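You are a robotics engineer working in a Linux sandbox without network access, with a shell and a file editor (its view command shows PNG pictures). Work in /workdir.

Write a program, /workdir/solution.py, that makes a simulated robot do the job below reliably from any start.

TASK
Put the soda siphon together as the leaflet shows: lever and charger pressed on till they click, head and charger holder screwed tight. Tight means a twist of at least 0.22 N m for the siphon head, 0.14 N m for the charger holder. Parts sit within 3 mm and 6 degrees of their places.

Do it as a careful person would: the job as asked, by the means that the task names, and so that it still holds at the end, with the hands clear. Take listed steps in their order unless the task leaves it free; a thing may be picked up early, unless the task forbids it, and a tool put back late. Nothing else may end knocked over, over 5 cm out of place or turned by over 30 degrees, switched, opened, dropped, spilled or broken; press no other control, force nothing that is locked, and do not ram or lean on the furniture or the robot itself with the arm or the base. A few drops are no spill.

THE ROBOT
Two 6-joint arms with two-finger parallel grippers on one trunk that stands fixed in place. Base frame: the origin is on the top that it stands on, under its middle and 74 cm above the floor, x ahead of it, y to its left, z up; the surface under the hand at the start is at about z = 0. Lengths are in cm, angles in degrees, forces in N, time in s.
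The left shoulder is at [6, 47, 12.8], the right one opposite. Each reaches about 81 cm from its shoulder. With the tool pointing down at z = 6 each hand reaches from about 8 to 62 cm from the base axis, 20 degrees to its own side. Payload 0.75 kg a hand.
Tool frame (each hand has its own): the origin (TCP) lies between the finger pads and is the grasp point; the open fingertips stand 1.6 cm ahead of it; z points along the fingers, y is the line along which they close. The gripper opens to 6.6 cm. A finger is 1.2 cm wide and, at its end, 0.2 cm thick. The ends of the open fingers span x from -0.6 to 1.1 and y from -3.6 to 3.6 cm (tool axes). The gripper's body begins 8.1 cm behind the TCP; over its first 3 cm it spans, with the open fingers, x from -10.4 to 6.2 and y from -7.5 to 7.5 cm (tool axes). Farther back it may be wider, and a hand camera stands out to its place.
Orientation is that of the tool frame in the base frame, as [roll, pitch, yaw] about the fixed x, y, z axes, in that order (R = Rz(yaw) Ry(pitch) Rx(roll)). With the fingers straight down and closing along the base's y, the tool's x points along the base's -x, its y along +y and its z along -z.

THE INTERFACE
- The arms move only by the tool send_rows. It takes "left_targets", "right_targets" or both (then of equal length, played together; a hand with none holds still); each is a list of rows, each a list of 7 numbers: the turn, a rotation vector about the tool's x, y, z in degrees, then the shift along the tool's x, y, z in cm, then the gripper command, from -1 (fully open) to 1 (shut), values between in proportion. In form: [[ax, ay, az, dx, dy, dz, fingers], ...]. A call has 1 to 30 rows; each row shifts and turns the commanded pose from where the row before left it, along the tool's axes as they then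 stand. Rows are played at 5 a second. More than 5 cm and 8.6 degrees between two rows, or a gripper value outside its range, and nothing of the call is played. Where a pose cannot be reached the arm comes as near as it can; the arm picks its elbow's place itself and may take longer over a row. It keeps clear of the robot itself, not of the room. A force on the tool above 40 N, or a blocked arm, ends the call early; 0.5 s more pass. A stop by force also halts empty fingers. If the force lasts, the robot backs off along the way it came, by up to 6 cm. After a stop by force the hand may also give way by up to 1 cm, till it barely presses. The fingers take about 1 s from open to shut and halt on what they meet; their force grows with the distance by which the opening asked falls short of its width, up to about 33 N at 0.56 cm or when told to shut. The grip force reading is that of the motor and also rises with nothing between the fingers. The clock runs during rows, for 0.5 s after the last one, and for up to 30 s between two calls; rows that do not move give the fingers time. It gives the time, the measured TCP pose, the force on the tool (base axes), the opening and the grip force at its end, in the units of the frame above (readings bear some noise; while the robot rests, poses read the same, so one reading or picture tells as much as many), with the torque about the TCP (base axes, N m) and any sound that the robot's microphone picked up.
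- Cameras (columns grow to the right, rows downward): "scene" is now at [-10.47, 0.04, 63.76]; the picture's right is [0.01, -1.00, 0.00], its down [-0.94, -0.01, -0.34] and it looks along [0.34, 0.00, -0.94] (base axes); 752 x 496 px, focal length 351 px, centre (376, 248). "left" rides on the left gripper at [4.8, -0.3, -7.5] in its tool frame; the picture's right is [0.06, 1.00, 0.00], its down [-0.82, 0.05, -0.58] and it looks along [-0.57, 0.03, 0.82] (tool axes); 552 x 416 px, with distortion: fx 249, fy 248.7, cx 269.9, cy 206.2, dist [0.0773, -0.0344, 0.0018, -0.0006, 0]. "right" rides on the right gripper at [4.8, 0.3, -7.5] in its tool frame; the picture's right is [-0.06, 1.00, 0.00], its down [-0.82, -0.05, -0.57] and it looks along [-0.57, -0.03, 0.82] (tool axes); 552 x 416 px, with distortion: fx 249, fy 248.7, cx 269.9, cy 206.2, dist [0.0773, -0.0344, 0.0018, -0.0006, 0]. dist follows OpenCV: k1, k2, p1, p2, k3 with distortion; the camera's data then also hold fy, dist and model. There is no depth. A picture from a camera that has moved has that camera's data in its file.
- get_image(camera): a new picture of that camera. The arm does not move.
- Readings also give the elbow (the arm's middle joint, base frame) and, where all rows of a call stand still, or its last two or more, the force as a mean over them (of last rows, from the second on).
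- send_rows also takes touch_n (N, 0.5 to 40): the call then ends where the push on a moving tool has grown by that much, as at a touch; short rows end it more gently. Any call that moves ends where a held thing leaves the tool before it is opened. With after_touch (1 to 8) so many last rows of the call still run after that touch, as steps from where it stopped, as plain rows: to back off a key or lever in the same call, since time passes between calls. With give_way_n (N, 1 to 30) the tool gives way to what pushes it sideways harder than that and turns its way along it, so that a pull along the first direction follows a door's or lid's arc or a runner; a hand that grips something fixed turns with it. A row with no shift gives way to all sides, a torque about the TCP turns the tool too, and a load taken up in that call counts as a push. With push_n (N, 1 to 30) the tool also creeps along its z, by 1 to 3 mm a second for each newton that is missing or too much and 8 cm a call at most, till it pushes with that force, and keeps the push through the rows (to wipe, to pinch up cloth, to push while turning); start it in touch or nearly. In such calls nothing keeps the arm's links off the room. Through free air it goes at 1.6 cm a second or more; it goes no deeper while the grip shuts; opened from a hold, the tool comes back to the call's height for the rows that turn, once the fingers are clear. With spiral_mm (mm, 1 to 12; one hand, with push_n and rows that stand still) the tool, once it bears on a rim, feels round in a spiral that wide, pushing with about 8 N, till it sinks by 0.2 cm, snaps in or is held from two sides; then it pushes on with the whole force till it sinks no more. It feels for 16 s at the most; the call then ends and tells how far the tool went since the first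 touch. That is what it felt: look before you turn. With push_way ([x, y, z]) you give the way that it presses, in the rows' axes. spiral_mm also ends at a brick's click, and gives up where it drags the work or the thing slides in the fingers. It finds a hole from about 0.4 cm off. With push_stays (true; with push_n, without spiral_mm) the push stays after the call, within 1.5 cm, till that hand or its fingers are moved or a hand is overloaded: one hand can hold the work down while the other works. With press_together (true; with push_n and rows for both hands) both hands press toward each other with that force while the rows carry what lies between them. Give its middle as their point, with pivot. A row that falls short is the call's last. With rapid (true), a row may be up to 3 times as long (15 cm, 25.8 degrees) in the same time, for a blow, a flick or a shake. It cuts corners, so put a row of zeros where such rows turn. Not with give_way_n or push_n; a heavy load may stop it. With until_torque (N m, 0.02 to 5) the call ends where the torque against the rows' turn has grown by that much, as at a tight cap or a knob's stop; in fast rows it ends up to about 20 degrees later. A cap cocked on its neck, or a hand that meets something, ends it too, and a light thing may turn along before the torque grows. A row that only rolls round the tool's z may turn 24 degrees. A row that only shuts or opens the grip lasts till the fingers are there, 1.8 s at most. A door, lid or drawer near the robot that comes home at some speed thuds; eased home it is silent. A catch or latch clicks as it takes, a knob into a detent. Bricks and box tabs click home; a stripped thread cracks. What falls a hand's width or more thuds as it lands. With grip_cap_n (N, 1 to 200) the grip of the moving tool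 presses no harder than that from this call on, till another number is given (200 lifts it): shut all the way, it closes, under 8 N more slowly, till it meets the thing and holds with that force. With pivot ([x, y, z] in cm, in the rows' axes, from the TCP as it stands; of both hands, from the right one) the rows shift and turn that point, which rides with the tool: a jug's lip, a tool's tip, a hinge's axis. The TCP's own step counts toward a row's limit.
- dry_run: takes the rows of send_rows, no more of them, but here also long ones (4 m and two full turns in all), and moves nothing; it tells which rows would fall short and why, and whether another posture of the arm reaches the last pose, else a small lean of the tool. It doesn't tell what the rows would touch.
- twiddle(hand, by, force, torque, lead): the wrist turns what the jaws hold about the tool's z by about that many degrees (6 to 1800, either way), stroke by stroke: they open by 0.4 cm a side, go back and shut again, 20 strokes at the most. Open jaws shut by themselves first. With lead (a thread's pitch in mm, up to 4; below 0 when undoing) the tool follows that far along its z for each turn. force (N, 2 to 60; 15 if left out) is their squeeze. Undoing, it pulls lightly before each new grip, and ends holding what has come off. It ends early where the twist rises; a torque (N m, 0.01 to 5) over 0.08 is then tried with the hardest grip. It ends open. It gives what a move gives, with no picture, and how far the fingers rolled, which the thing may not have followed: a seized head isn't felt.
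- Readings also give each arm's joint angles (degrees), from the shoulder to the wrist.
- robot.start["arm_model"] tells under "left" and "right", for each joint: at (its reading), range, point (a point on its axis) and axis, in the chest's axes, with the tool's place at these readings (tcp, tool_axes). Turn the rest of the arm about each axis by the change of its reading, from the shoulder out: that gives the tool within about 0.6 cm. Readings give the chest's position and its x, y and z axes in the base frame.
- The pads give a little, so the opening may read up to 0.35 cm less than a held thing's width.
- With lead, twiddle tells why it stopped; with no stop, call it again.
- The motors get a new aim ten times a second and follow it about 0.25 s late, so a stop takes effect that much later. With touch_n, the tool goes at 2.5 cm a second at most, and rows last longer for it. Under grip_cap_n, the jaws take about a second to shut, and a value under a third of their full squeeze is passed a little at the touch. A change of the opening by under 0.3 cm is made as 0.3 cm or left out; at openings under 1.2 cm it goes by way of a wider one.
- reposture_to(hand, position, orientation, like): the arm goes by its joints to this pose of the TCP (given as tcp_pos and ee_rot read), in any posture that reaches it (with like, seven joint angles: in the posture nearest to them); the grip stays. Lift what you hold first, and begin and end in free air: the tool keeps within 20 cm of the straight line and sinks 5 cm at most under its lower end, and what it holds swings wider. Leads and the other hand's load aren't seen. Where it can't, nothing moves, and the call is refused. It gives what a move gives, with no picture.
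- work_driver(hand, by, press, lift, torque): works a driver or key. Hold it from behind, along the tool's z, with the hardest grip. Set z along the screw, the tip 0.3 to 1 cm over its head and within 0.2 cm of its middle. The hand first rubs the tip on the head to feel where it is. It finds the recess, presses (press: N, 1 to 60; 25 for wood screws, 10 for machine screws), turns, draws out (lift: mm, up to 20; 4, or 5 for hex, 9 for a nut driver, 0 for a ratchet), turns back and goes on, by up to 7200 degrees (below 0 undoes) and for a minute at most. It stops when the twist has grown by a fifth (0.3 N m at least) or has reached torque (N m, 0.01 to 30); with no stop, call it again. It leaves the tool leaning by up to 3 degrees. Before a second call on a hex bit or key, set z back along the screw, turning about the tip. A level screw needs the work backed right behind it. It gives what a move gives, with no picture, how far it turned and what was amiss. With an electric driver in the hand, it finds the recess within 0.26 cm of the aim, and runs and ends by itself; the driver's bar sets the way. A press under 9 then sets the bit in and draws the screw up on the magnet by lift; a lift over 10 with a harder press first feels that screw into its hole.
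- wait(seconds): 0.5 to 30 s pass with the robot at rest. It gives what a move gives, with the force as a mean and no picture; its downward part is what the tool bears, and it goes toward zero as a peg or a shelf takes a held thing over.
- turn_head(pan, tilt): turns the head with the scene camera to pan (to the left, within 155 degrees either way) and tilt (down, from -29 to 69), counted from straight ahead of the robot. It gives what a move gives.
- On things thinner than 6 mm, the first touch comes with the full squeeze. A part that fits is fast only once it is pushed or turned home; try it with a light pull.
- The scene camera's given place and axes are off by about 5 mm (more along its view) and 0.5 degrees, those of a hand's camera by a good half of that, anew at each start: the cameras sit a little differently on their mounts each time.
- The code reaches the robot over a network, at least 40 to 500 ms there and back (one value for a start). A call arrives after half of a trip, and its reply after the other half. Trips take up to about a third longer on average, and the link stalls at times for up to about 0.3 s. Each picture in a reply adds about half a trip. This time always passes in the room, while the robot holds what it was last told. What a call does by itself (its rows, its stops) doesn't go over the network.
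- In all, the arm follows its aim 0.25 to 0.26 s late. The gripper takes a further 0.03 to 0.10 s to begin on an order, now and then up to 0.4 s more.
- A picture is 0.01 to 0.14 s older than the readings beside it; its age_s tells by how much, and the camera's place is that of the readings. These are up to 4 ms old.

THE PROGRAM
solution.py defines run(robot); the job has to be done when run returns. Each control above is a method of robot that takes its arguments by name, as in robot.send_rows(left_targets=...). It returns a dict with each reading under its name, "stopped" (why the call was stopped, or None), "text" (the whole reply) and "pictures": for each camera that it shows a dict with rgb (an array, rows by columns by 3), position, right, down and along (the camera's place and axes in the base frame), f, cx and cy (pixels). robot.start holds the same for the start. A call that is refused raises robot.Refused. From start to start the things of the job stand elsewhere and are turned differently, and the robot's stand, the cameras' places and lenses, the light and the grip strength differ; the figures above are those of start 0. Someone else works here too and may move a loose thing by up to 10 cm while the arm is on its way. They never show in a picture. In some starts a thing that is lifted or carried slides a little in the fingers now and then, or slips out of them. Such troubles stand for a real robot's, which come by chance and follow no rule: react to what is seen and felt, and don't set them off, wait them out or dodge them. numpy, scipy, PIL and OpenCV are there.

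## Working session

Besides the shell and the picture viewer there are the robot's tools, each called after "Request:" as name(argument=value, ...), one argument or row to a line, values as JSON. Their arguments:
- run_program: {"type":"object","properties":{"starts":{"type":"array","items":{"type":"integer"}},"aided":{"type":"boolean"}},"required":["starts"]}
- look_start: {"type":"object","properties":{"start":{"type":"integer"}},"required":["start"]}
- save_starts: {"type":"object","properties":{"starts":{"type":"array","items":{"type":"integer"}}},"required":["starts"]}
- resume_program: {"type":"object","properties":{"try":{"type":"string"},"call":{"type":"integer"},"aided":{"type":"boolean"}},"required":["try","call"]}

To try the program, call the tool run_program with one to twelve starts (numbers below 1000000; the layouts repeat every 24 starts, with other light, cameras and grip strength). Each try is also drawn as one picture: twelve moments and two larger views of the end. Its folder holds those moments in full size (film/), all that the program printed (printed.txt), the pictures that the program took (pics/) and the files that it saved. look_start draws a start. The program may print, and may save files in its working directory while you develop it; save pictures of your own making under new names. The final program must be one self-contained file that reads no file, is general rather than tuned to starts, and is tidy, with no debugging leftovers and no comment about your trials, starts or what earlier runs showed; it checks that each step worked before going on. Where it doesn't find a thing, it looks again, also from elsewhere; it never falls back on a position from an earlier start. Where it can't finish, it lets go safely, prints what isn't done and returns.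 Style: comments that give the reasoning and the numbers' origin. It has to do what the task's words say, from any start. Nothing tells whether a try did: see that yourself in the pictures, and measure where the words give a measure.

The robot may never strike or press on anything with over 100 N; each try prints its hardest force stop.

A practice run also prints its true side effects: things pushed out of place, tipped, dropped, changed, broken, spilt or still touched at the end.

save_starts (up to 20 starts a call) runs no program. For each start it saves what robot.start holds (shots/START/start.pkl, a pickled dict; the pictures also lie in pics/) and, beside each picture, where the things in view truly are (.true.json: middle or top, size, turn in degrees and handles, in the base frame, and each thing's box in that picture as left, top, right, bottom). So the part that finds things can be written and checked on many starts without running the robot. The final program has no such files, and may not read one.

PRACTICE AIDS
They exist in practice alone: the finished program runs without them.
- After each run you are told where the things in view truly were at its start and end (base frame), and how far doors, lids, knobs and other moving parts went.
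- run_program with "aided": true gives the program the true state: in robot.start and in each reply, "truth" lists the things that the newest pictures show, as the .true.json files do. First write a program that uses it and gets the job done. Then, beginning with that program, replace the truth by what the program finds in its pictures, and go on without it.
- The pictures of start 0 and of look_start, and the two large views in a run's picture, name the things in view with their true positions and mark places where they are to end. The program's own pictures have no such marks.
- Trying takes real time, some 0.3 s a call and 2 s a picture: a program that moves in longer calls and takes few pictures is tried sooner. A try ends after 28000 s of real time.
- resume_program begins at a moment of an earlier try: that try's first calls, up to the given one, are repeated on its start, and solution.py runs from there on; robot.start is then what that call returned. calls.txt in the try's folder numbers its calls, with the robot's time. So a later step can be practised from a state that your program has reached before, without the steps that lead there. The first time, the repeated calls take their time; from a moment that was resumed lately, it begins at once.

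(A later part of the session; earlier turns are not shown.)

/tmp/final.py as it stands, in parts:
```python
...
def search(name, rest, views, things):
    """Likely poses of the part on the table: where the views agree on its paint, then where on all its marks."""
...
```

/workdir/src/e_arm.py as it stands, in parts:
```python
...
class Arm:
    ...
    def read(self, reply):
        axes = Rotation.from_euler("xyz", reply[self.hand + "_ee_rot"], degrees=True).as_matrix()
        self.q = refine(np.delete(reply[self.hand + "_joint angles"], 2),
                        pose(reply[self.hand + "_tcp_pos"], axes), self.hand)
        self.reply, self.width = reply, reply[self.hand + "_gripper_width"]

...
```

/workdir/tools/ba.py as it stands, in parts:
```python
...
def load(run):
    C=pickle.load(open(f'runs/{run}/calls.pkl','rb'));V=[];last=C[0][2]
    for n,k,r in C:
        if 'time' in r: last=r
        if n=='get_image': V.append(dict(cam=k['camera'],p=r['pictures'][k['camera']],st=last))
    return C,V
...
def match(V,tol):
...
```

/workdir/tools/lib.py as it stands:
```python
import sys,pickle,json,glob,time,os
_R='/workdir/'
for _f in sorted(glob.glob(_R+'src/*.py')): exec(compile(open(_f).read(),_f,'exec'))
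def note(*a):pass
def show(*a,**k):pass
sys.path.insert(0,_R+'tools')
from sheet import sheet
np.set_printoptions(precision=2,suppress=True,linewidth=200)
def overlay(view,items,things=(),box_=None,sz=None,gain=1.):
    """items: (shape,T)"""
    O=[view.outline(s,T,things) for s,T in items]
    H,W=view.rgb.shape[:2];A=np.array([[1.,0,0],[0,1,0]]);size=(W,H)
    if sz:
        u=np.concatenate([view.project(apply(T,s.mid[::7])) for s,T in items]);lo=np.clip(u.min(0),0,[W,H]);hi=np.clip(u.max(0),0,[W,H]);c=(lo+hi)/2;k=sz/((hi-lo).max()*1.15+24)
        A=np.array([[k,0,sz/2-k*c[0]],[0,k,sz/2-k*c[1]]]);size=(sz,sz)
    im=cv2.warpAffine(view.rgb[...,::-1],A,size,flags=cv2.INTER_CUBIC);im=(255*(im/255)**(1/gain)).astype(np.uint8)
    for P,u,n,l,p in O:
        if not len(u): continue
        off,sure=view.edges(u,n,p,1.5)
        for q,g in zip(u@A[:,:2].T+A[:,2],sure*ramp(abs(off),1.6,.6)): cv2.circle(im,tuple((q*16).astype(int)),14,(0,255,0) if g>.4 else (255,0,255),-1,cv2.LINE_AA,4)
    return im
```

```bash
cd /workdir && cat src/l_place.py
```

```text
# ---------------------------------------------------------------- putting the parts on

MOVE = 4.0   # what moving the bottle costs, over and above its grasp; three times that if it must go over other things


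def likeliest(misses):
    """Where the opening most likely is, given where a part has landed on the rim instead. All is along the camera's
    view, which is the less certain, and across it; the unit is the part's play in its seat."""
    spots = np.mgrid[-5:5.1:0.25, -3:3.1:0.25].reshape(2, -1).T
    odds = np.exp(-((spots / (2, 1.3)) ** 2).sum(1))
    for miss in misses:
        odds *= 1 - 0.85 * np.exp(-(norm(spots - miss, axis=1) / 1.2) ** 4)
    return spots[odds.argmax()]


def flank(view, foot):
    """The step sideways from this point to the middle of the bottle's teal flank, or None if that is not in view."""
    side, across = unit(np.cross(Z, foot - view.eye)), np.linspace(-5.5, 5.5, 111)
    points = foot + across[:, None, None] * side + np.linspace(2, 10, 17)[:, None] * Z
    teal = np.percentile(view.amount("teal", view.project(points)), 75, axis=1)   # past fingers and lettering
    band = across[(teal > 0.5) & (abs(across - across[np.convolve(teal, np.ones(57), "same").argmax()]) < 3.5)]
    note("flank", len(band), band[[0, -1]] if len(band) else None)
    if len(band) > 42:   # gloss may take from its width, and something blue behind it add to it: it tells less then
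        middle, doubt = (band[0] + band[-1]) / 2, max((6.1 - np.ptp(band)) / 4, (np.ptp(band) - 5.8) / 2)
        return side * (middle - np.clip(middle, -doubt, doubt))


class Placer(Handler):
    def station(self, things):
        """The cheapest way to work on the bottle where it stands: one hand round its flank, camera underneath, the other
        turning freely above the head and above wherever the socket may end. Its load is the bottle's foot."""
        foot = pose(things["bottle"][:3, 3] * (1, 1, 0))
        loose = without(things, "bottle", *list(STEPS)[:4], *self.fitted)
        azimuth, tilt, high = np.mgrid[0:360:10, 70:91:10, 6.5:10.1:1].reshape(3, -1)
        tools = pose(high[:, None] * Z, aimed(azimuth, tilt)) @ pose(-0.6 * Z)
        tops = foot @ pose(np.array([(0, 0, 17.5), *ring(SOCKET, 24)])[:, None], aimed(np.arange(0, 360, 30), 0))
        plans = []
        for arm in self.free_arms():
            turning = postures(arm.other, from_above(tops.reshape(-1, 4, 4), 4), loose, opening=5.3, load=None)[1]
            starts, costs = postures(arm, from_behind(foot @ tools, 6), {**loose, "work": foot}, opening=OPEN)
            costs += 0.5 * self.attempts * arm.random.random(len(costs))
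            k = costs.argmin()   # the wrist's stop always takes one of the twelve turns
            cost = costs[k] + np.minimum(np.sort(turning.reshape(5, -1))[:, :-1], 60).mean()
            plans.append(Plan(cost, arm, None, inv(tools[k]), starts[k]))
        return min(plans, key=lambda plan: plan.cost)

    def steady(self):
        """Have one hand hold the bottle still, and give the other."""
        if not self.steadying:
            plan = self.station(self.things)
            if plan.cost == np.inf:
                raise Setback("no hand can hold the bottle where it stands")
            arm, foot = plan.arm, self.things["bottle"][:3, 3] * (1, 1, 0)
            note("steady", plan.cost, arm.hand, plan.start)
            arm.opening = OPEN
            arm.travel(plan.start, self.things)
            for back in (3.5, 1):   # the open fingers pass the bottle by only 3 mm
                step = flank(self.look(arm), foot)
                if step is None or norm(step) > 1.2:
                    self.missing["bottle"] = self.things["bottle"]
                    raise Setback("the bottle is not where it was")
                foot = foot + step
                arm.slide(pose(foot) @ inv(plan.load) @ pose(-back * Z), pace=0.7, free=back > 3)
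            if arm.reaches(pose(foot) @ inv(plan.load), 0.9, step=0.35):
                arm.grip(0, grip_cap_n=200)
            note("held", arm.width, arm.reply[arm.hand + "_grasp_force"])
            if not holds(arm, 6.1):
                self.missing["bottle"] = self.things["bottle"]
                raise Setback("the fingers are not round the bottle")
            self.steadying = arm
        return self.steadying.other

    def putters(self, name, things):
        """The arms that may put the part on. The charger wedges in its socket, so the bottle is held for it."""
        return [self.station(things).arm.other] if name == "charger" and not self.steadying else self.free_arms()

    def plan_for(self, name, things):
        return self.plan(name, self.picks(name, things, self.putters(name, things)), on_seat(name, things), things)

    def outlook(self, spot):
        """What the steps to come would cost with the bottle at this spot: those before the head, and the rest."""
        things, costs = {**self.things, "bottle": pose(spot)}, np.zeros(2)
        for k, name in enumerate(STEPS):
            if name not in self.fitted:
                cost = self.plan_for(name, things).cost
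                if cost > RELAY and name != "dip tube" and self.picks(name, things, self.arms, aside=True):
                    cost = RELAY   # only the dip tube cannot be stood anywhere else
                costs[int(k > 2)] += min(cost, 50)
            things[name] = seat_of(name, things)
            if name == "head":
                costs[1] += 2 * min(self.station(things).cost, 50)
        return costs

    def arrange(self):
        """Stand the bottle where the steps to come are easiest. That is about 41 cm from the shoulder of the arm that
        screws: near enough for its tool to point straight down, and still in the other arm's reach."""
        free, room = self.free_spots("bottle")
        spots = [self.things["bottle"][:3, 3] * (1, 1, 0)]
        for hand in SIDE:
            near, far = (norm((free - shoulder(side))[:, :2], axis=1) for side in (hand, OTHER[hand]))
            spots += best_apart(free, np.minimum(room, 6) - 0.4 * abs(near - 41) - 0.5 * np.maximum(far - 60, 0), 7, 4.5)
        early, late = np.transpose([self.outlook(spot) for spot in spots])
        note("outlook", *[f"\n      {spot[:2]} {a:.1f} {b:.1f}" for spot, a, b in zip(spots, early, late)])
        # The bottle can be moved once more before the head goes on.
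        costs = early + (late if "gasket" in self.fitted else np.minimum(late, late.min() + 2 * MOVE))
        costs[1:] += [MOVE * (1 + 2 * (self.lane(spots[0], spot) is None)) for spot in spots[1:]]
        least, best, picks = costs[0], None, self.picks("bottle", self.things, self.arms, aside=True)
        for k in np.argsort(costs):
            if costs[k] < least:
                target = self.on_spots("bottle", spins(pose(spots[k])))
                plan = self.plan("bottle", picks, target, self.things)
                if costs[k] + plan.cost < least:
                    least, best = costs[k] + plan.cost, (plan, target)
        if best:
            note("move bottle", least, best[1][0][0, :3, 3])
            self.put(self.take("bottle", best[0]), best[1])
        self.arranged = True

    def vantages(self, arm, view, parts):
        """Two ways, one to each side, from here to where the camera sees much of these parts: across, then up or down.
        From right above them, the fingers and what they hold are in the way."""
        side = unit(arm.tool[:3, 1] * (1, 1, 0))
        shifts = np.mgrid[-7.5:7.6:2.5, -5:5.1:2.5, -5:2.6:2.5].reshape(3, -1).T
        steps = shifts @ np.array([np.cross(side, Z), side, Z])
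        ways = pose(steps[:, None] * np.array([(1, 1, 0), (1, 1, 0.5), (1, 1, 1)])) @ arm.tool
        q, merit = arm.joints(ways), np.zeros(len(ways))
        for k in np.nonzero(in_range(q).all(1) & (abs(q - arm.q).max((1, 2)) < 45) & (shifts[:, 1] != 0))[0]:
            if arm.clearance(q[k], self.things).min() > 1:
                merit[k] = sum(imagined(view, ways[k, 2]).outline(
                    SHAPES[part], self.things[part], list(without(self.things, part).items()))[3].sum() for part in parts)
        merit /= 1 + norm(shifts, axis=1) / 8
        best = [(merit * (sign * shifts[:, 1] > 0)).argmax() for sign in (1, -1)]
        note("vantages", shifts[best].tolist(), merit[best])
        return [ways[k, ::2] for k in dict.fromkeys(best) if merit[k] > 0]

    def line_up(self, arm, name):
        """Bring the held part over its seat and measure both in the same pictures, so that the arm's errors cancel.
        Gives the part's pose when it is home."""
        goal, base = self.carry(arm, on_seat(name, self.things)), STEPS[name].base
        turned, views, back = inv(seat_of(name, self.things)) @ goal, [self.in_hand(arm)], arm.tool
        for across, end in self.vantages(arm, views[0], {self.mark("bottle"), base}):
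            arm.slide(back, across, end, free=True)
            views.append(self.in_hand(arm))
            back = across
        arm.slide(back)
        self.confirm("bottle", views, 0.25)
        goal = seat_of(name, self.things) @ turned
        if name == "holder":   # the charger may lean a little in its socket, and it is its top that has to be met
            T, share = fit(SHAPES[base], self.things[base], views, (0.05, 0.05, 0.05, 1.5, 1.5, 0.01),
                           list(without(self.things, base).items()))
            note("charger top", share, gap(self.things[base], T))
            goal = pose((share > SURE) * (apply(T, 6 * Z) - apply(self.things[base], 6 * Z)) * (1, 1, 0)) @ goal
        return goal

    def wedge(self, arm):
        """Push the charger into its socket far enough to stand, and tell whether it went. It sinks by 0.15 to 0.4 cm for
        10 N there, and not at all on the rim."""
        heights = []
        for force in (3, 6, 9, 12):
            arm.push(-force * Z)
            heights.append(arm.tool[2, 3])
            note("   wedge", force, arm.bearing(-Z), arm.tool[:3, 3], rotvec((arm.tool @ arm.load[1])[:3, :3] @ spin(Z, -heading((arm.tool @ arm.load[1])[:3, 0]))), self.sounds)
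            if heights[0] - heights[-1] > 0.3:
                break
        return heights[0] - heights[-1] > 0.1

    def insert(self, arm, name, goal):
        """Lower the held part until it rests over its seat. Where it lands on the rim, feel for the opening."""
        step, side, misses = STEPS[name], unit(arm.tool[:3, 1] * (1, 1, 0)), []
        axes, long = np.array([np.cross(side, Z), side]), step.entry > 3
        inside = step.entry - 1.2 if long else step.rest

        def offset():
            return (arm.tool @ arm.load[1] - goal)[:3, 3]

        def lower(start, end, shift):
            rim = apply(arm.load[1], max(step.entry - start, 0) * Z)   # the part's point that passes the rim
            arm.approach(pose(end * Z + shift) @ goal @ inv(arm.load[1]), -Z, start - end, point=rim)
            note("lowered", name, axes @ shift, offset()[2], axes @ offset(), gap(goal, arm.tool @ arm.load[1])[3:])

        def peck(shift):
            arm.slide(pose((step.entry + 1.5) * Z + shift) @ goal @ inv(arm.load[1]))
            if misses and long:
                self.in_hand(arm)   # a long part swings in the fingers when its end is pushed aside
            lower(step.entry + 0.5, inside, shift)

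        def entered():
            limit = max(step.most, inside + 0.3)
            if name == "charger" and self.wedge(arm):
                return True
            if offset()[2] < limit:
                self.in_hand(arm)   # the rim may have pushed it up in the fingers instead
            return offset()[2] < limit

        if name == "lever":
            # It goes on by only 0.7 cm, and a picture tells little along the line of sight. Set on the stem's top, well
            # off the middle, it shows how far out that is.
            peck(0.35 * side)
            sight = goal[:3, 3] - arm.camera(arm.q)[:3, 3]
            goal = pose(sight / sight[2] * np.clip(offset()[2] - step.entry, -0.4, 0.4)) @ goal
        for _ in range(16 if name == "lever" else 8):
            shift = step.play * likeliest(misses) @ axes
            peck(shift)
            if entered():
                break
            misses.append(axes @ (arm.unbent @ arm.load[1] - goal)[:3, 3] / step.play)
        else:
            raise Setback(f"the {name} does not go in")
        if long:
            lower(step.rest + 0.6, step.rest, 0.5 * shift * (name != "dip tube"))
            if offset()[2] > step.most + (name == "neck tube"):   # that one is light and smooth: it drops the last bit
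                raise Setback(f"the {name} sticks on its way down")

    def place(self, name):
        """Put the part on loosely, with whichever hand does it best."""
        arm = next((arm for arm in self.arms if arm.load), None)
        if not arm:
            if not self.arranged and "head" not in self.fitted:
                self.arrange()
            plan = self.plan_for(name, self.things)
            if self.steadying and plan.cost > 6:
                self.let_go()
                plan = self.plan_for(name, self.things)
            if plan.cost > RELAY and self.relay(name, self.putters(name, self.things), plan.cost):
                return
            if not plan.arm:
                self.arranged = False
                raise Setback(f"no grasp brings the {name} to the bottle")
            arm = self.take(name, plan)
        if name == "charger" and not self.steadying:
            self.park(arm)
            self.steady()
        goal = self.line_up(arm, name)
        self.insert(arm, name, goal)
        self.release(arm, arm.tool @ arm.load[1], 0.9)
        if not self.seated(name, self.things[name], [self.look(arm)]):
            self.missing[name] = self.things[name]
            raise Setback(f"the {name} is not seen on its seat")
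        self.arranged &= name != "gasket"
        self.park(arm)
```

```bash
cd /workdir && cat tools/off.py; cat tools/lg.sh; ls runs/062_start231/pics | sed -n '1,200p' | tr '\n' ' '; awk '$1>=125 && $1<=141' runs/062_start231/log.txt | grep -v "^ " | cut -c1-200; grep -l "held thing left" runs/*/log.txt | while read f; do echo $f $(grep -B30 -m1 "held thing left" $f | grep " grip \| lane " | tail -2); done
```

```text
import sys;sys.path.insert(0,'/workdir/tools')
from lib import *
_n,_s=note,show
exec(open('/workdir/exp/dev.py').read());note,show=_n,_s
class Dummy: pass
def state(path): return load(Dummy(),'/workdir/runs/'+path)
class Replay:
    """gives back the recorded replies in order"""
    class Refused(Exception): pass
    def __init__(s,d,first=0):
        s.C=pickle.load(open(f'/workdir/runs/{d}/calls.pkl','rb'));s.k=first;s.start=s.C[first][2]
    def __getattr__(s,n):
        def g(**k):
            s.k+=1;assert s.C[s.k][0]==n,(s.k,n,s.C[s.k][0]);return s.C[s.k][2]
        return g
def at(job,d,k):
    """put the job's arms where they were at recorded call k, and take that picture if it is one"""
    R=Replay(d,k-1);job.robot=R
    for a in job.arms: a.robot=R;a.read([c[2] for c in R.C[:k+1] if 'left_tcp_pos' in c[2]][-1])
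    if R.C[k][0]=='get_image':
        c=R.C[k][1]['camera'];return job.look(None if c=='scene' else job.arms[c=='right'])
#!/bin/bash
# lg.sh run first last [all]
f=/workdir/runs/$1/log.txt
if [ -n "$4" ]; then p="stops so far.*stops so far..$\|   review\|SAVE"; else p="   creep\|   twist\|   review\|SAVE\|TEXT"; fi
grep -v "^      \[" $f | awk -v a=${2:-0} -v b=${3:-99999} '$1>=a && $1<=b' | grep -v "$p" | sed 's/  */ /g; s/\[ /[/g; s/ \]/]/g; s/\b0\.\([0-9]\)/.\1/g' | cut -c1-170
000_left.json 000_left.png 000_right.json 000_right.png 000_scene.json 000_scene.png 002_scene.json 002_scene.png 006_left.json 006_left.png 008_left.json 008_left.png 011_left.json 011_left.png 013_left.json 013_left.png 016_left.json 016_left.png 018_left.json 018_left.png 021_left.json 021_left.png 023_left.json 023_left.png 026_left.json 026_left.png 028_left.json 028_left.png 031_left.json 031_left.png 034_left.json 034_left.png 038_right.json 038_right.png 040_right.json 040_right.png 043_right.json 043_right.png 045_right.json 045_right.png 048_right.json 048_right.png 050_right.json 050_right.png 053_right.json 053_right.png 055_right.json 055_right.png 058_right.json 058_right.png 060_right.json 060_right.png 063_right.json 063_right.png 065_right.json 065_right.png 068_scene.json 068_scene.png 069_scene.json 069_scene.png 072_left.json 072_left.png 074_left.json 074_left.png 115_left.json 115_left.png 120_left.json 120_left.png 122_left.json 122_left.png 129_left.json 129_left.png 131_left.json 131_left.png 134_left.json 134_left.png 136_left.json 136_left.png 148_left.json 148_left.png 155_left.json 155_left.png 158_scene.json 158_scene.png 161_left.json 161_left.png 163_left.json 163_left.png 176_left.json 176_left.png 179_left.json 179_left.png 181_left.json 181_left.png 183_left.json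 183_left.png 194_left.json 194_left.png 201_left.json 201_left.png 210_left.json 210_left.png 217_left.json 217_left.png 227_left.json 227_left.png 236_scene.json 236_scene.png 238_left.json 238_left.png 240_left.json 240_left.png 242_left.json 242_left.png 253_left.json 253_left.png 261_left.json 261_left.png 265_scene.json 265_scene.png 267_left.json 267_left.png 270_left.json 270_left.png 272_left.json 272_left.png 275_scene.json 275_scene.png 276_scene.json 276_scene.png 277_scene.json 277_scene.png 278_scene.json 278_scene.png 279_scene.json 279_scene.png 125 in hand neck tube 0.66 0.53 0.53 [ 0.    0.    0.   -0.01  0.12 -0.01] [ 0.03  0.   -0.01 -0.01  0.37  0.02]
127    creep [ 0.06 -0.08 -0.23] 0.00 [-0.1   0.17  0.2 ] 0.18
128    creep [ 0.04 -0.05 -0.07] 0.00 [0.07 0.19 0.22] 0.90
128 lowered neck tube [0. 0.] 1.02 [-0.03 -0.05] [-0.07 -0.19 -0.22]
132 seated neck tube 0.86 [ 0.03  0.02  0.08 -0.85 -0.18 -0.  ]
134    review block 0.95
134    review dip tube 0.73
134    review head 0.80
134    review holder 0.73
134    review charger 0.60
134    review lever 0.85
134    review gasket 0.80
134    review neck tube 0.78
134 SAVE 10_0
134 STEP place dip tube 294.00
134 take dip tube 11.03 left [ 92.65  35.97  49.26   6.73  56.28 -12.01] [-0.61 -0.   -0.79] (0, 0, 14.7)
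137 sighted dip tube 0.59 [-0.11 -0.23 -0.08  0.    0.    0.  ]
139 sighted dip tube 0.60 [-0.08 -0.26 -0.16  0.    0.    0.  ]
139 sighted dip tube 0.60 [-0.01 -0.03 -0.05  0.    0.    0.  ]
141    creep [-0.11 -0.39 -0.51] 0.00 [0.09 0.   0.06] 0.05
runs/037_start24/log.txt
runs/039_start61/log.txt
runs/043_start130/log.txt 203 grip head 3.95 32.90
runs/046_start143/log.txt 477 grip bottle 2.96 33.10
runs/046_start155/log.txt 69 grip bottle 2.96 31.30
runs/057_start201/log.txt 80 lane 12
runs/062_start225/log.txt 79 grip bottle 6.15 32.40 80 lane 35
runs/062_start230/log.txt 241 grip bottle 6.16 33.30 242 lane 13
```

```bash
cd /workdir && cat src/i_grasp.py
```

```text
# ---------------------------------------------------------------- steps and grasps

# The leaflet's steps in their order: the part that each one goes on, and its seat in that part's frame. Then, as
# heights above the seat: where the two first meet, where the part is let go, and the most at which it counts as put on.
# Last, by how much it may be off the middle and still go in.
Step = namedtuple("Step", "base seat entry rest most play")
STEPS = {
    "neck tube": Step("bottle", (0, 0, 10.8), 4.6, 0.95, 1.1, 0.15),
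    "dip tube": Step("neck tube", (0, 0, -8.95), 13.75, 0.15, 0.55, 0.25),
    "gasket": Step("dip tube", (0, 0, 13.95), 1.35, 0.2, 0.75, 0.08),
    "head": Step("gasket", (0, 0, -1.6), 2.4, 0.72, 1.05, 0.12),
    "lever": Step("head", (0, 0, 4.63), 0.87, 0.15, 0.5, 0.08),
    "charger": Step("head", (SOCKET, 0, 3.6), 1.25, 0.6, 0.95, 0.1),
    "holder": Step("charger", (0, 0, 0.25), 6.25, 0.7, 1.4, 0.12),
}
ORDER = ["table", "block", "bottle", *STEPS]

# Where the pads take each part and along which line they close (in its frame; None: any line across its axis), how
# far the tips reach past that point, the lowest they may go, the width there, and the squeeze (N). The tubes and the
# gasket are light and may give, so they are held gently. All are held as deep as they allow, since they may slide.
Grip = namedtuple("Grip", "point across depth floor width force")
GRIPS = {
    "bottle": Grip((0, 0, 10.2), None, 1.2, 0, 6.1, 200),
    "neck tube": Grip((0, 0, 4.7), None, 0.8, 0, 2.8, 25),
    "dip tube": Grip((0, 0, 14.7), None, 0.8, 13.95, 0.96, 20),
    "gasket": Grip((0, 0, 0.45), None, 0.5, 0, 2.68, 8),
    "head": Grip((0, 0, 1.5), None, 0.9, 0, 4.1, 200),
    "lever": Grip((0, 0, 0.8), X, 0.8, 0, 1.57, 200),
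    "charger": Grip((0, 0, 3.5), None, 0.8, 0, 1.76, 200),
    "holder": Grip((0, 0, 4.6), None, 0.9, 0, 2.68, 200),
}
# To bring a part out of a tight spot, it may also be taken by its stem, its handle or an end.
SPARE = {
    "neck tube": [Grip((0, 0, 2.3), None, 0.7, 0, 2, 15)],
    "head": [Grip((0, 0, 5.1), across, 0.4, 4.6, 0.8, 200) for across in (X, Y)],
    "lever": [Grip((0, y, 1.79 - 0.29 * y), X, 0.5, 0, 1.38, 200) for y in (2.3, 3.8)],
    "charger": [GRIPS["charger"]._replace(point=(0, 0, z)) for z in (2.6, 5.4)],
    "holder": [GRIPS["holder"]._replace(point=(0, 0, z)) for z in (1.5, 5.8)],
}
SLACK = 1.2   # the fingers come to a part this much wider than it is; it is found to within 0.2


def halts(name):
    """How far back along the fingers the hand waits on its way to a part: twice for a good view, then to go on with
    care. The bottle is known by its mouth, which stands well above the grip."""
    return np.array([5.5, 2.2, 0.9]) + 3.5 * (name == "bottle")


def holds(arm, width):
    """Whether the fingers are shut on something of this width; the pads give a little."""
    return abs(arm.width - width + 0.12) < 0.4


def spins(T, step=15):
    return T[..., None, :, :] @ pose(R=spin(Z, np.arange(0.0, 360, step)))


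def seat_of(name, things):
    return things[STEPS[name].base] @ pose(STEPS[name].seat)


def on_seat(name, things):
    """Where the part may go, and from how high it comes down. Only the lever has a right way round."""
    return spins(seat_of(name, things), 360 if name == "lever" else 15), STEPS[name].entry + 2.5


def fouled(name, grip, loads):
    """Whether, with the part at these poses in the tool's frame, some of it stands out to where the fingers pass."""
    x, y, z = np.moveaxis(apply(loads, SHAPES[name].mid[::3]), -1, 0)
    (half, thick), beyond = finger_section(z), abs(y) - grip.width / 2
    return ((z < TIP) & (abs(x - PAD_X) < half + 0.1) & (beyond > 0.15) & (beyond < SLACK / 2 + thick)).any(-1)


def grasps(name, T, grip, askew=(0,), phase=0):
    """Tool poses that take the part at T, at all tilts, and a cost for each. The fingers close level and square to the
    part, or off both by the angles in askew. Each phase gives angles between those of the others."""
    across = np.cross(Z, T[:3, 2]) if grip.across is None else T[:3, :3] @ grip.across
    ways = np.arange(0.382 * phase % 1 * 15, 360, 15) if norm(across) < 0.2 else heading(across) + np.array([90, -90])
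    tilts = np.arange(0.618 * phase % 1 * 7.5 - 60, 61, 7.5)
    azimuth, tilt, skew, slant = np.reshape(np.meshgrid(ways, tilts, askew, askew), (4, -1))
    point, floor = apply(T, np.array(grip.point)), T[2, 3] + grip.floor if T[2, 2] > 0.7 else 0
    dip = 0.5 * abs(np.sin(np.radians(tilt))) + (grip.width + SLACK) / 2 * abs(np.sin(np.radians(slant)))
    depth = np.minimum(grip.depth, (point[2] - floor - 0.13 - dip) / np.cos(np.radians(tilt)))   # for the lowest corner
    tools = pose(point, spin(Z, azimuth + skew) @ spin(X, slant) @ aimed(0, tilt))
    tools = tools @ pose((depth - TIP)[:, None] * Z - PAD_X * X)
    variants = len(askew) ** 2   # the pads square a part that they take askew, so the square grasp speaks for those
    keep = (depth > 0.08) & ~np.repeat(fouled(name, grip, inv(tools[::variants]) @ T), variants)
    return tools[keep], ((tilt / 30) ** 2 + (abs(skew) + abs(slant)) / 15)[keep]


def liking(name, loads):
    """For putting a part on: a cost for the tool's lean against its axis (positive: camera underneath). Charger and
    holder lie, so they are taken crosswise, with the camera above once they are upright."""
    lean = np.degrees(np.arctan2(-loads[:, 0, 2], -loads[:, 2, 2]))
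    cost = (wrap(lean + 70 * (name in ("charger", "holder"))) / (15 if name in ("lever", "neck tube") else 25)) ** 2
    if name in ("neck tube", "dip tube", "charger", "holder"):
        cost += 6 * (abs(lean + 33) < 18)   # the camera would look along the part, and not see its end
    return cost + 6 * (name == "dip tube") * (abs(lean - 3) > 9)   # its end would be behind its flange or out of the picture


def squared(name, grip, load):
    """The part's pose in the tool's frame once the pads have centred and squared it. A round part's turn about its own
    axis is all one, so its y is taken along the fingers' closing."""
    if name in ROUND:
        load = load @ turn((heading(load[1, :3]) - 90) * Z)
    across = load[:3, :3] @ (unit(load[1, :3] * (1, 1, 0)) if grip.across is None else grip.across)
    point = apply(load, np.array(grip.point))
    return pose(point * (1, 0, 1), rot(np.degrees(np.cross(across, Y)) * np.sign(across[1]))) @ pose(-point) @ load


def postures(arm, ways, things, least=0.25, **options):
    """For each way (a few tool poses on a straight line): the joint angles at its start and a cost, which is
    infinite unless all of it is in reach and free. Cheap means: much room, and the joints far from their ends."""
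    starts, costs = np.zeros((len(ways), 6)), np.full(len(ways), np.inf)
    for bend in (1, -1):
        q = arm.joints(ways, bend)
        k = np.nonzero(in_range(q).all(1) & (np.ptp(q, axis=1).max(1) < 60))[0]
        if len(k):
            q = q[k]
            batches = np.array_split(q.reshape(-1, 6), len(k) // 50 + 1)
            room = np.concatenate([arm.clearance(batch, things, **options) for batch in batches]).reshape(len(k), -1).min(1)
            strain = (2 * ramp(q[..., 2], 58, 28) + 2 * ramp(abs(q[..., 4]), 45, 18) + ramp(q[..., 4], 105, 120)
                      + abs(q[..., 3]) / 150 + ramp(abs(q[..., 5]), 120, 170))
            snagged = 4 * ramp(norm(q[:, -1:] - arm.snags, axis=2), 30, 5).sum(1)
            cost = 1 / np.clip(room, 0.05, 3) + strain.max(1) + 0.5 * (bend < 0) + snagged
            better = (room > least) & (cost < costs[k])
            starts[k[better]], costs[k[better]] = q[better, 0], cost[better]
    return starts, costs


def from_behind(tools, back):
    return tools[:, None] @ pose(np.outer((-back, -back / 2, 0), Z))


def from_above(tools, high, low=0.0):
    return pose(np.outer((high, (high + low) / 2, low), Z)) @ tools[:, None]


def without(things, *names):
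    return {name: T for name, T in things.items() if name not in names}


def best_apart(points, merit, count, apart):
    """The best of the points, no two of them closer than apart."""
    chosen = []
    for point in points[np.argsort(-merit)]:
        if len(chosen) < count and all(norm(point - other) > apart for other in chosen):
            chosen.append(point)
    return chosen
```

```bash
cd /workdir && cat > tools/sheet.py <<'EOF'
import sys,pickle,cv2,numpy as np
d,a,b=sys.argv[1],int(sys.argv[2]),int(sys.argv[3])
S=[cv2.imdecode(j,1) for k,j in pickle.load(open(f'/workdir/runs/{d}/shown.pkl','rb')) if a<=k<=b]
S=S[:24];S+=[S[0]*0]*(-len(S)%6)
cv2.imwrite('/workdir/view/sheet.png',np.vstack([np.hstack(S[i:i+6]) for i in range(0,len(S),6)]))
EOF
python3 tools/sheet.py 062_start231 136 160
python3 - <<'EOF'
import cv2,numpy as np
P=[cv2.imread(f'/workdir/runs/062_start231/pics/{k}_left.png') for k in (161,163,176,179,181,183)]
cv2.imwrite('/workdir/view/a.png',np.vstack([np.hstack(P[:3]),np.hstack(P[3:])]))
EOF
```

```text
(no output)
```

View /workdir/view/sheet.png

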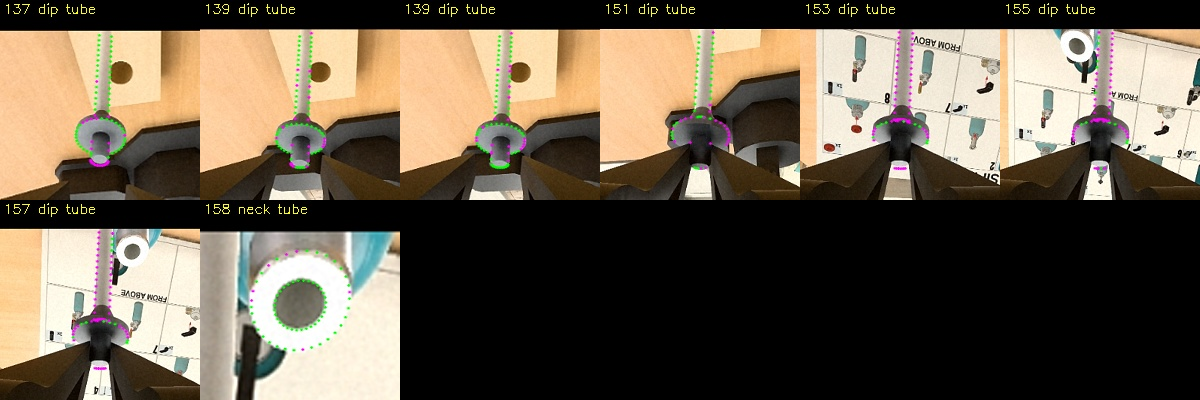

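View /workdir/view/a.png

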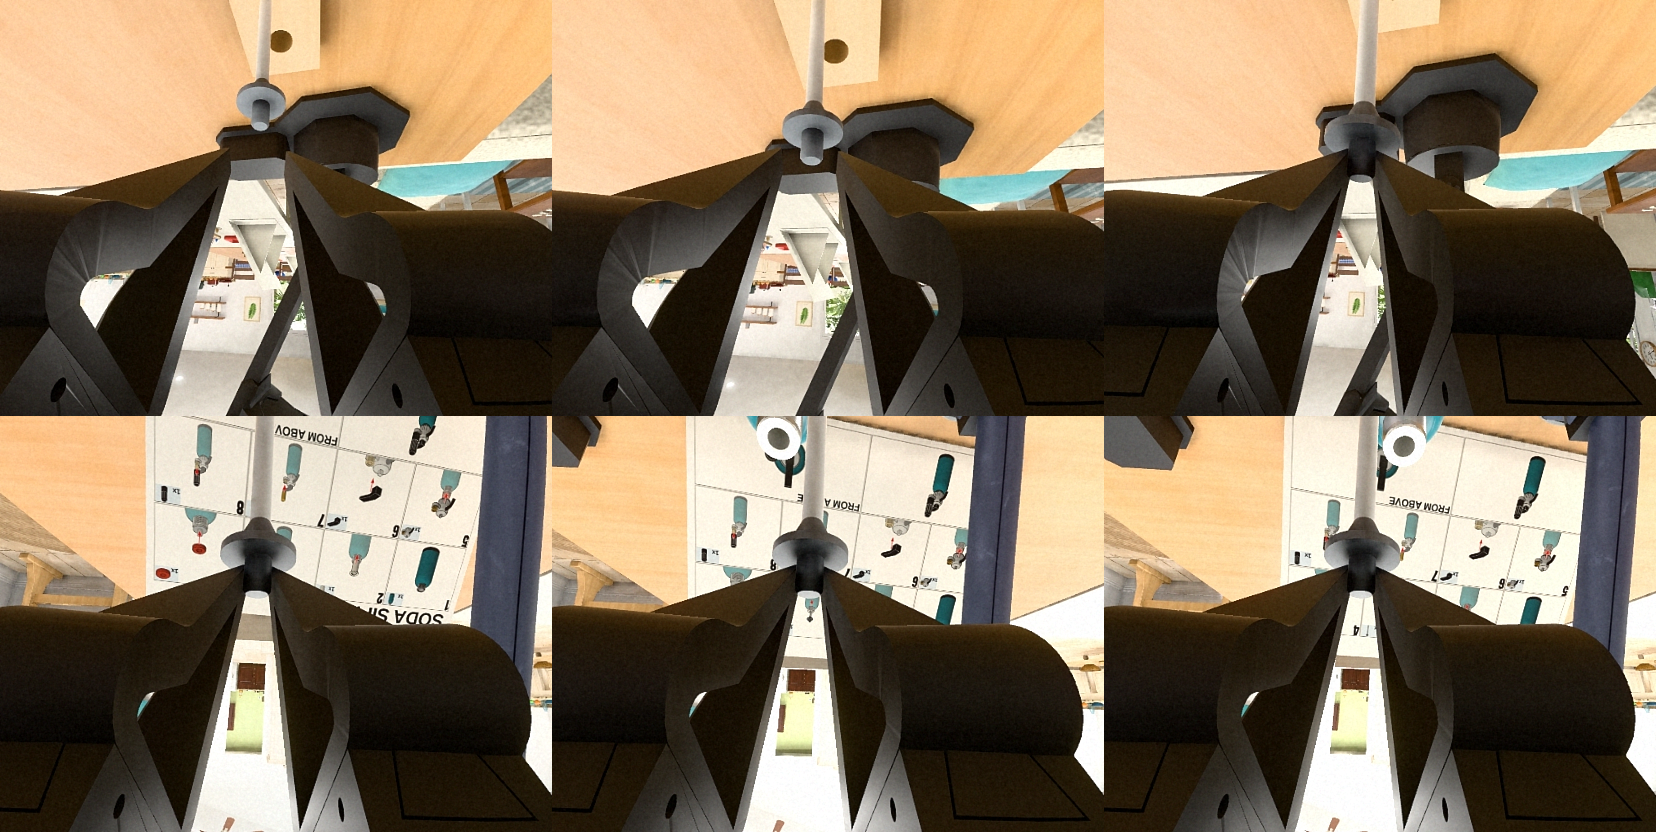

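```bash
cd /workdir && cat > tools/dip.py <<'EOF'
import glob,re,numpy as np
for f in sorted(glob.glob('/workdir/runs/0[4-9]*/log.txt')):
    L=open(f).read().split('\n')
    for i,l in enumerate(L):
        m=re.match(r'\s*(\d+) take dip tube (\S+) (\w+) \[.*?\] \[(.*?)\]',l)
        if m:
            z=np.array(m[4].split(),float);lean=np.degrees(np.arctan2(-z[0],-z[2]))
            sh,low,sb=[],0,[]
            for k in L[i+1:]:
                if re.search(r' take |STEP place gasket',k):break
                mm=re.search(r'in hand dip tube (\S+)',k)
                if mm: sh.append(float(mm[1]))
                low+='lowered dip' in k
                if 'SETBACK' in k: sb.append(k.split('SETBACK')[1][10:40])
            if abs(lean-3)>9 or (sh and min(sh)<.45) or low!=2 or sb: print(f.split('/')[3],m[2],round(lean),sh[:7],low,sb[:2])
EOF
python3 tools/dip.py; grep -c "take dip tube" runs/0[4-9]*/log.txt | awk -F: '{s+=$2} END{print s}'; echo; for r in 058 062 049; do for f in runs/${r}_*/log.txt; do echo $(basename $(dirname $f)) $(grep -E " grip bottle| lane |held thing|plumb" $f | grep -v TEXT | awk '{print $2, ($2=="grip"? $4 : $3)}' | tr '\n' ';'); done; done
```

```text
041_start16 2.03 7 [0.33, 0.5, 0.6, 0.62, 0.66] 2 []
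041_start17 9.61 30 [0.56, 0.53, 0.55, 0.52, 0.5] 2 []
042_start120 1.42 7 [0.22, 0.37, 0.47, 0.47, 0.53] 2 []
042_start126 3.50 7 [0.42, 0.45, 0.47, 0.51, 0.53] 2 []
043_start132 9.15 30 [0.56, 0.69, 0.72, 0.71, 0.74] 2 []
043_start137 9.81 30 [0.77, 0.73, 0.78, 0.73, 0.72] 2 []
046_start157 2.59 7 [0.29, 0.41, 0.5, 0.53, 0.57] 2 []
046_start161 9.59 30 [0.75, 0.67, 0.68, 0.66, 0.61] 2 []
049_start207 11.05 38 [0.73, 0.32, 0.5, 0.38, 0.34] 2 []
058_start209 9.62 30 [0.57, 0.59, 0.75, 0.67, 0.7] 2 []
058_start212 9.72 30 [0.41, 0.54, 0.44, 0.52, 0.52] 2 []
058_start214 1.43 7 [0.34, 0.48, 0.55, 0.6, 0.66] 2 []
058_start215 9.37 30 [0.44, 0.43, 0.4, 0.41, 0.43, 0.4, 0.39] 3 ['e is not where it was']
058_start216 11.11 38 [0.51, 0.61, 0.57, 0.57, 0.59, 0.59, 0.63] 4 []
062_start221 4.09 7 [0.45, 0.5] 0 ['ube cannot be put there the wa', 'ube cannot be put there the wa']
062_start221 3.75 9 [0.35, 0.52, 0.59, 0.64, 0.71] 2 []
062_start231 11.03 38 [0.56, 0.33, 0.26, 0.25, 0.14, 0.14, 0.11] 8 ['ube sticks on its way down', 'ube is not seen on its seat']
69

058_start208 grip 5.97;lane 26;
058_start209
058_start210 grip 6.14;lane 12;
058_start211 grip 6.04;
058_start212
058_start213 grip 6.06;lane 16;
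058_start214 grip 6.12;lane 23;
058_start215
058_start216 grip 6.10;lane 17;
058_start217
058_start218 grip 6.16;lane 11;
058_start219 grip 6.10;lane 41;
062_start220 grip 6.00;lane 29;
062_start221 grip 5.96;lane 12;
062_start222 grip 6.12;lane 13;
062_start223 grip 5.95;lane 21;
062_start224 grip 6.00;lane 16;
062_start225 grip 6.15;lane 35;SETBACK the;
062_start226 grip 6.11;lane 28;
062_start227 grip 6.14;lane 21;
062_start228 grip 6.08;lane 16;
062_start229
062_start230 grip 5.99;lane 17;grip 6.16;lane 13;SETBACK the;grip 6.16;lane 11;
062_start231 grip 6.16;lane 8;
049_start200 grip 6.04;lane 16;
049_start201 grip 6.16;lane 35;grip 5.98;lane 28;lane 9;lane 6;lane 4;lane 4;lane 4;lane 4;lane 4;
049_start202 grip 6.09;lane 28;
049_start203 grip 6.15;lane 21;
049_start204 grip 6.07;lane 16;
049_start205
049_start206 grip 6.00;lane 20;grip 6.00;lane 16;
049_start207 grip 6.15;lane 8;
```

```bash
cd /workdir && cat src/j_cell.py
```

```text
# ---------------------------------------------------------------- the workplace

# Where the left hand looks from at the start (the right one mirrors it): x, y, z, azimuth, tilt, roll. The poses turn
# every joint, for the calibration, and their pictures cover the table on that side.
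SURVEY = ((17, 9, 23, 60, 0, 0), (-6, 24, 23, 0, 0, 0), (8, 24, 25, -15, 35, 0), (12, 28, 24, 0, 0, 0),
          (19, 9, 23, -40, 0, 0), (15, 15, 24, -110, 30, -60), (-6, 20, 23, -90, 0, 0), (9, 20, 24, -135, 0, 0),
          (0, 24, 25, -110, 40, 120), (16, 13, 26, -60, 45, 180), (22, 30, 24, 175, 0, 0), (22, 26, 24, -90, 0, 0))
TALLEST = 16.5   # of the loose parts: the dip tube in its block
SURE = 0.3       # a part counts as seen when this share of its outline lies on edges; the right pose gives 0.5 to 0.9


def table_under(things):
    """Spots that are surely on the table: well inside the hull of all that stands on it, the robot included. Colour
    would not tell, as a floor may look like wood."""
    feet = np.concatenate([apply(T, HULL[name]) for name, T in things.items()])
    sides = ConvexHull(np.r_[feet[feet[:, 2] < 3, :2], hoop(10.4) + (6, 47), hoop(10.4) + (6, -47), hoop(5)]).equations
    spots = GRID[::2, ::2].reshape(-1, 3)
    return spots[(spots[:, :2] @ sides[:, :2].T + sides[:, 2]).max(1) < -2]


class Cell:
    """The two arms, the cameras, and what is known of the things on the table."""

    def __init__(self, robot):
        self.robot, self.sounds = robot, []
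        self.arms = left, right = Arm(robot, "left", self.sounds), Arm(robot, "right", self.sounds)
        left.other, right.other = right, left
        self.things, self.table, self.wood, self.head_error = {}, None, {}, np.zeros(6)
        self.fitted, self.fast = [], set()   # the parts that are on the bottle, and those of them made fast
        self.missing = {}                    # things to look for, each with its last pose if it has one
        self.steadying = None                # the arm that holds the bottle still
        self.arranged, self.attempts = False, 0

    def free_arms(self):
        return [arm for arm in self.arms if not arm.load and arm is not self.steadying]

    def look(self, arm=None):
        """A new view from this arm's camera, or from the head's."""
        camera = arm.hand if arm else "scene"
        view = View(self.robot.get_image(camera=camera)["pictures"][camera], self.arms, arm)
        view.wood = self.wood.get(camera)
        view.camera = view.camera if arm else nudge(view.given, self.head_error)
        return view

    def park(self, arm, **options):
        side = SIDE[arm.hand]
        q = arm.joints(pose((27, 44 * side, 29), aimed(-20 * side, 0)), 1)
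        if abs(q - arm.q).max() > 5:
            arm.travel(q, self.things, **options)

    def get_clear(self, arm, way, far):
        """Straight along way by about far, or as much as brings the hand and what it holds into the clear."""
        lengths = np.arange(1.0, 17)
        q = arm.joints(pose(lengths[:, None] * way) @ arm.tool)
        room = np.where(((q > LOW) & (q < HIGH)).all(1), arm.clearance(np.nan_to_num(q), self.things), -99).clip(max=1.4)
        open_ = np.logical_and.accumulate(room > np.maximum.accumulate(room) - 0.5)   # not past anything else
        arm.slide(pose(lengths[(room - 0.05 * abs(lengths - far))[open_].argmax()] * way) @ arm.tool, pace=0.9)

    def let_go(self):
        """Free the hand that holds the bottle still."""
        arm, self.steadying = self.steadying, None
        if arm:
            arm.grip(OPEN)
            self.get_clear(arm, -arm.tool[:3, 2], 6)
            self.park(arm)

    def tour(self, arm):
        side, views, arm.opening = SIDE[arm.hand], [], OPEN
        for x, y, z, azimuth, tilt, roll in SURVEY:
            q = arm.joints(pose((x, side * y, z), aimed(side * azimuth, tilt, side * roll)), 1)
            if in_range(q) and arm.clearance(q[None], self.things, floor=TALLEST)[0] > 2:
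                arm.travel(q, self.things, floor=TALLEST)
                views.append(self.look(arm))
        self.park(arm, floor=TALLEST)
        return views

    def survey(self):
        """Look the table over with all three cameras, calibrate them, and find the things."""
        self.robot.turn_head(pan=0, tilt=69)
        scene = self.look()
        scene.wood = self.wood["scene"] = np.median(scene.table_colours(), 0)
        self.things["leaflet"] = find_leaflet(scene)
        self.park(self.arms[1], floor=TALLEST)
        views = []
        for arm in self.arms:
            own = self.tour(arm)
            self.wood[arm.hand] = np.median(np.concatenate([view.table_colours() for view in own]), 0)
            for view in own:
                view.wood = self.wood[arm.hand]
            arm.mount = true_mount(own)
            views += own
        views.append(self.look())
        calibration = Calibration(self.arms, views)
        for name in MARKS:
            self.relocate(name, views)
        calibration.ground(self.things)
        self.head_error = calibration.head
        self.things["leaflet"] = find_leaflet(views[-1])
        for name in MARKS:
            if not (name in self.things and self.sighted(name, views) or self.relocate(name, views)):
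                self.missing[name] = self.things.pop(name, None)
        self.table = table_under(self.things)

    def mark(self, name):
        """The part by which a thing is recognised: the bottle's neck is hidden by whatever has been put on it."""
        return (["bottle"] + self.fitted)[:5][-1] if name == "bottle" else name

    def update(self, name, T):
        """Take note of a part's pose. The bottle and the parts on it move as one."""
        siphon = ["bottle"] + self.fitted
        if name in siphon and name in self.things:
            old = self.things[name]
            step = pose(T[:3, 3] * (1, 1, 0), rot(gap(old, T)[5] * Z)) @ pose(-old[:3, 3] * (1, 1, 0))
            self.things.update({part: step @ self.things[part] for part in siphon})
        self.things[name] = T
        for part in self.fitted:
            self.things.setdefault(part, seat_of(part, self.things))

    def sighted(self, name, views, shift=0.4):
        """Whether the thing is seen about where it is thought to be; if so, its pose is made more exact."""
        part = self.mark(name)
        T, share = on_table(part, self.things[part], views, self.things, shift)
        note("sighted", part, share, gap(self.things[part], T))
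        show(views[-1], part, T, list(without(self.things, part).items()), len(views) < 5)
        if share > SURE:
            self.update(part, T)
        return share > SURE

    def confirm(self, name, views, shift=0.4):
        if not self.sighted(name, views, shift):
            self.missing[name] = self.things[name]
            raise Setback(f"the {name} is not where it was")

    def seated(self, name, last, views):
        """Whether the part, last known at that pose, is seen to rest on its seat; if so, it counts as put on."""
        step, seat = STEPS[name], seat_of(name, self.things)
        seat = pose(seat[:3, 3], rot(heading(last[:3, 0]) * Z)) if name == "head" else seat
        T, share = fit(SHAPES[name], pose(0.6 * step.rest * (name != "neck tube") * Z) @ seat, nearest(name, seat, views),
                       (0.12, 0.12, 0.25, 2, 2, 0.01 if name in ROUND else 5), list(without(self.things, name).items()))
        off, least = gap(seat, T), SURE
        if name == "neck tube":   # the bottle's bare mouth looks much like its flange, so it has to fit better than that
            least = max(least, on_table("mouth", self.things["bottle"], views, {}, 0.2)[1] + 0.1)
        note("seated", name, share, off)
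        show(views[-1], name, T, list(without(self.things, name).items()))
        if share > least and off[2] < step.most and norm(off[3:5]) < 10:
            self.things[name] = nudge(seat, off * (0, 0, 1, 0, 0, 1))
            self.fitted.append(name)
        return name in self.fitted

    def lose(self, name):
        self.fitted.remove(name)
        self.missing[name] = self.things[name]

    def relocate(self, name, views):
        """Search the whole of these views for a thing on the table. Look-alikes reach a share of 0.3."""
        T, share = find(name, views, self.things)
        note("find", name, share, T is not None and T[:3, 3], T is not None and T[:3, 2])
        if share > 0.4:
            self.update(name, T)
        return share > 0.4

    def turned(self, head, views):
        """The head's pose at the turn that fits best. Its dome is round and fits at any, so all have to be tried."""
        others = without(self.things, *list(STEPS)[3:])
        fits = [on_table("head", head @ turn(yaw * Z), views, others, 0.2) for yaw in range(0, 360, 15)]
        note("turned", np.array([share for T, share in fits]))
        return fits[np.argmax([share + 0.05 * (k == 0) for k, (_, share) in enumerate(fits)])][0]

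    def retrace(self, views):
        """Search these views for the bottle's flank. Half of that mirrors the table, so half the share will do."""
        loose, old = without(self.things, "bottle", *self.fitted, *self.missing), self.things.get("bottle", pose())
        for T in search("bottle", RESTS["bottle"][0], views, loose)[:2]:
            T, share = on_table("flank", T, views, loose, 0.8)
            note("retrace", share, gap(old, T)[:3])
            if share > SURE / 2:
                self.update("bottle", nudge(old, gap(old, T) * (1, 1, 0, 0, 0, 0)))
                self.arranged &= norm(gap(old, T)[:2]) < 1
                if "head" in self.fitted:
                    self.update("head", self.turned(self.things["head"], views))
                return True
        return False

    def by_seat(self, name):
        """Whether this missing part is the next to go on, and was last known close to its seat."""
        last, due = self.missing[name], [name] == list(STEPS)[len(self.fitted):][:1]
        return due and last is not None and "bottle" in self.things and norm((last - self.things["bottle"])[:2, 3]) < 7

    def recognise(self, name, views):
        """Whether the missing thing is somewhere in these views."""
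        top = self.mark(name)
        if top != name:
            if not self.retrace(views):
                return False
            if not self.sighted(name, views) and top not in self.fast and len(self.missing) == 1:
                self.lose(top)   # the bottle is there, but not what was put on it last
            return True
        if self.by_seat(name) and self.retrace(views):   # it may be on its seat after all, and the bottle have shifted
            last = pose(seat_of(name, self.things)[:3, 3] + 0.5 * Z, rot(heading(self.missing[name][:3, 0]) * Z))
            if self.seated(name, self.turned(last, views) if name == "head" else last, views):
                return True
        return self.relocate(name, views)

    def look_round(self, spot):
        """Views of this spot from three sides."""
        arm = min(self.free_arms(), key=lambda arm: norm(spot - shoulder(arm.hand)))
        views, arm.opening = [], OPEN
        azimuth, tilt, far = np.mgrid[0:360:20, 0:41:20, 23:33:9].reshape(3, -1)
        tools = pose(spot, aimed(azimuth, tilt)) @ pose(2.5 * X - far[:, None] * Z)
        starts, costs = postures(arm, tools[:, None], self.things, 2, floor=TALLEST)
        for third in np.split(np.arange(len(tools)), 3):
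            k = third[(costs + tilt / 20 + far / 10)[third].argmin()]
            if costs[k] < np.inf:
                arm.travel(starts[k], self.things, floor=TALLEST)
                views.append(self.look(arm))
        self.park(arm, floor=TALLEST)
        return views

    def seek(self, name):
        """Look for a thing: first round its last place, then over the whole table."""
        last, views = self.missing[name], []
        for everywhere in (False, True):
            if everywhere or not self.free_arms():
                self.let_go()
            if everywhere:
                views += [view for arm in self.free_arms() for view in self.tour(arm)]
            elif last is not None:
                views += self.look_round(last[:3, 3] * (1, 1, 0) + 8 * Z * (name == "bottle" or self.by_seat(name)))
            views.append(self.look())
            if self.recognise(name, views):
                del self.missing[name]
                self.arranged &= name != "bottle"
                return
        raise Setback(f"the {name} is nowhere to be seen")

    def review(self):
        """See from the head's camera whether all things are still in their places, and look for those that are not."""
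        view = self.look()
        for name in without(self.things, "leaflet", *self.fitted, *["bottle"] * bool(self.steadying)):
            part = self.mark(name)
            T, others = self.things[part], list(without(self.things, part).items())
            if view.outline(SHAPES[part], T, others)[3].sum() > 35:
                share = fit(SHAPES[part], T, [view], (0.25, 0.25, 0.1, 0.01, 0.01, 2), others)[1]
                note("   review", part, share)
                if share < 0.4 * SURE:
                    self.missing[name] = self.things[name]
        for name in MARKS:
            if name in self.missing:
                self.seek(name)

    def free_spots(self, name, least=1.5):
        """Spots of the table where the part would have at least this much room round it, and how much that is."""
        spots, others = self.table, without(self.things, name, *self.fitted)
        room = distance(STAND + [s for thing in others.items() for s in placed(*thing)], spots + 0.7 * Z)
        room -= norm(apply(RESTS[name][0], HULL[name])[:, :2], axis=1).max()
        return spots[room > least], room[room > least]
```

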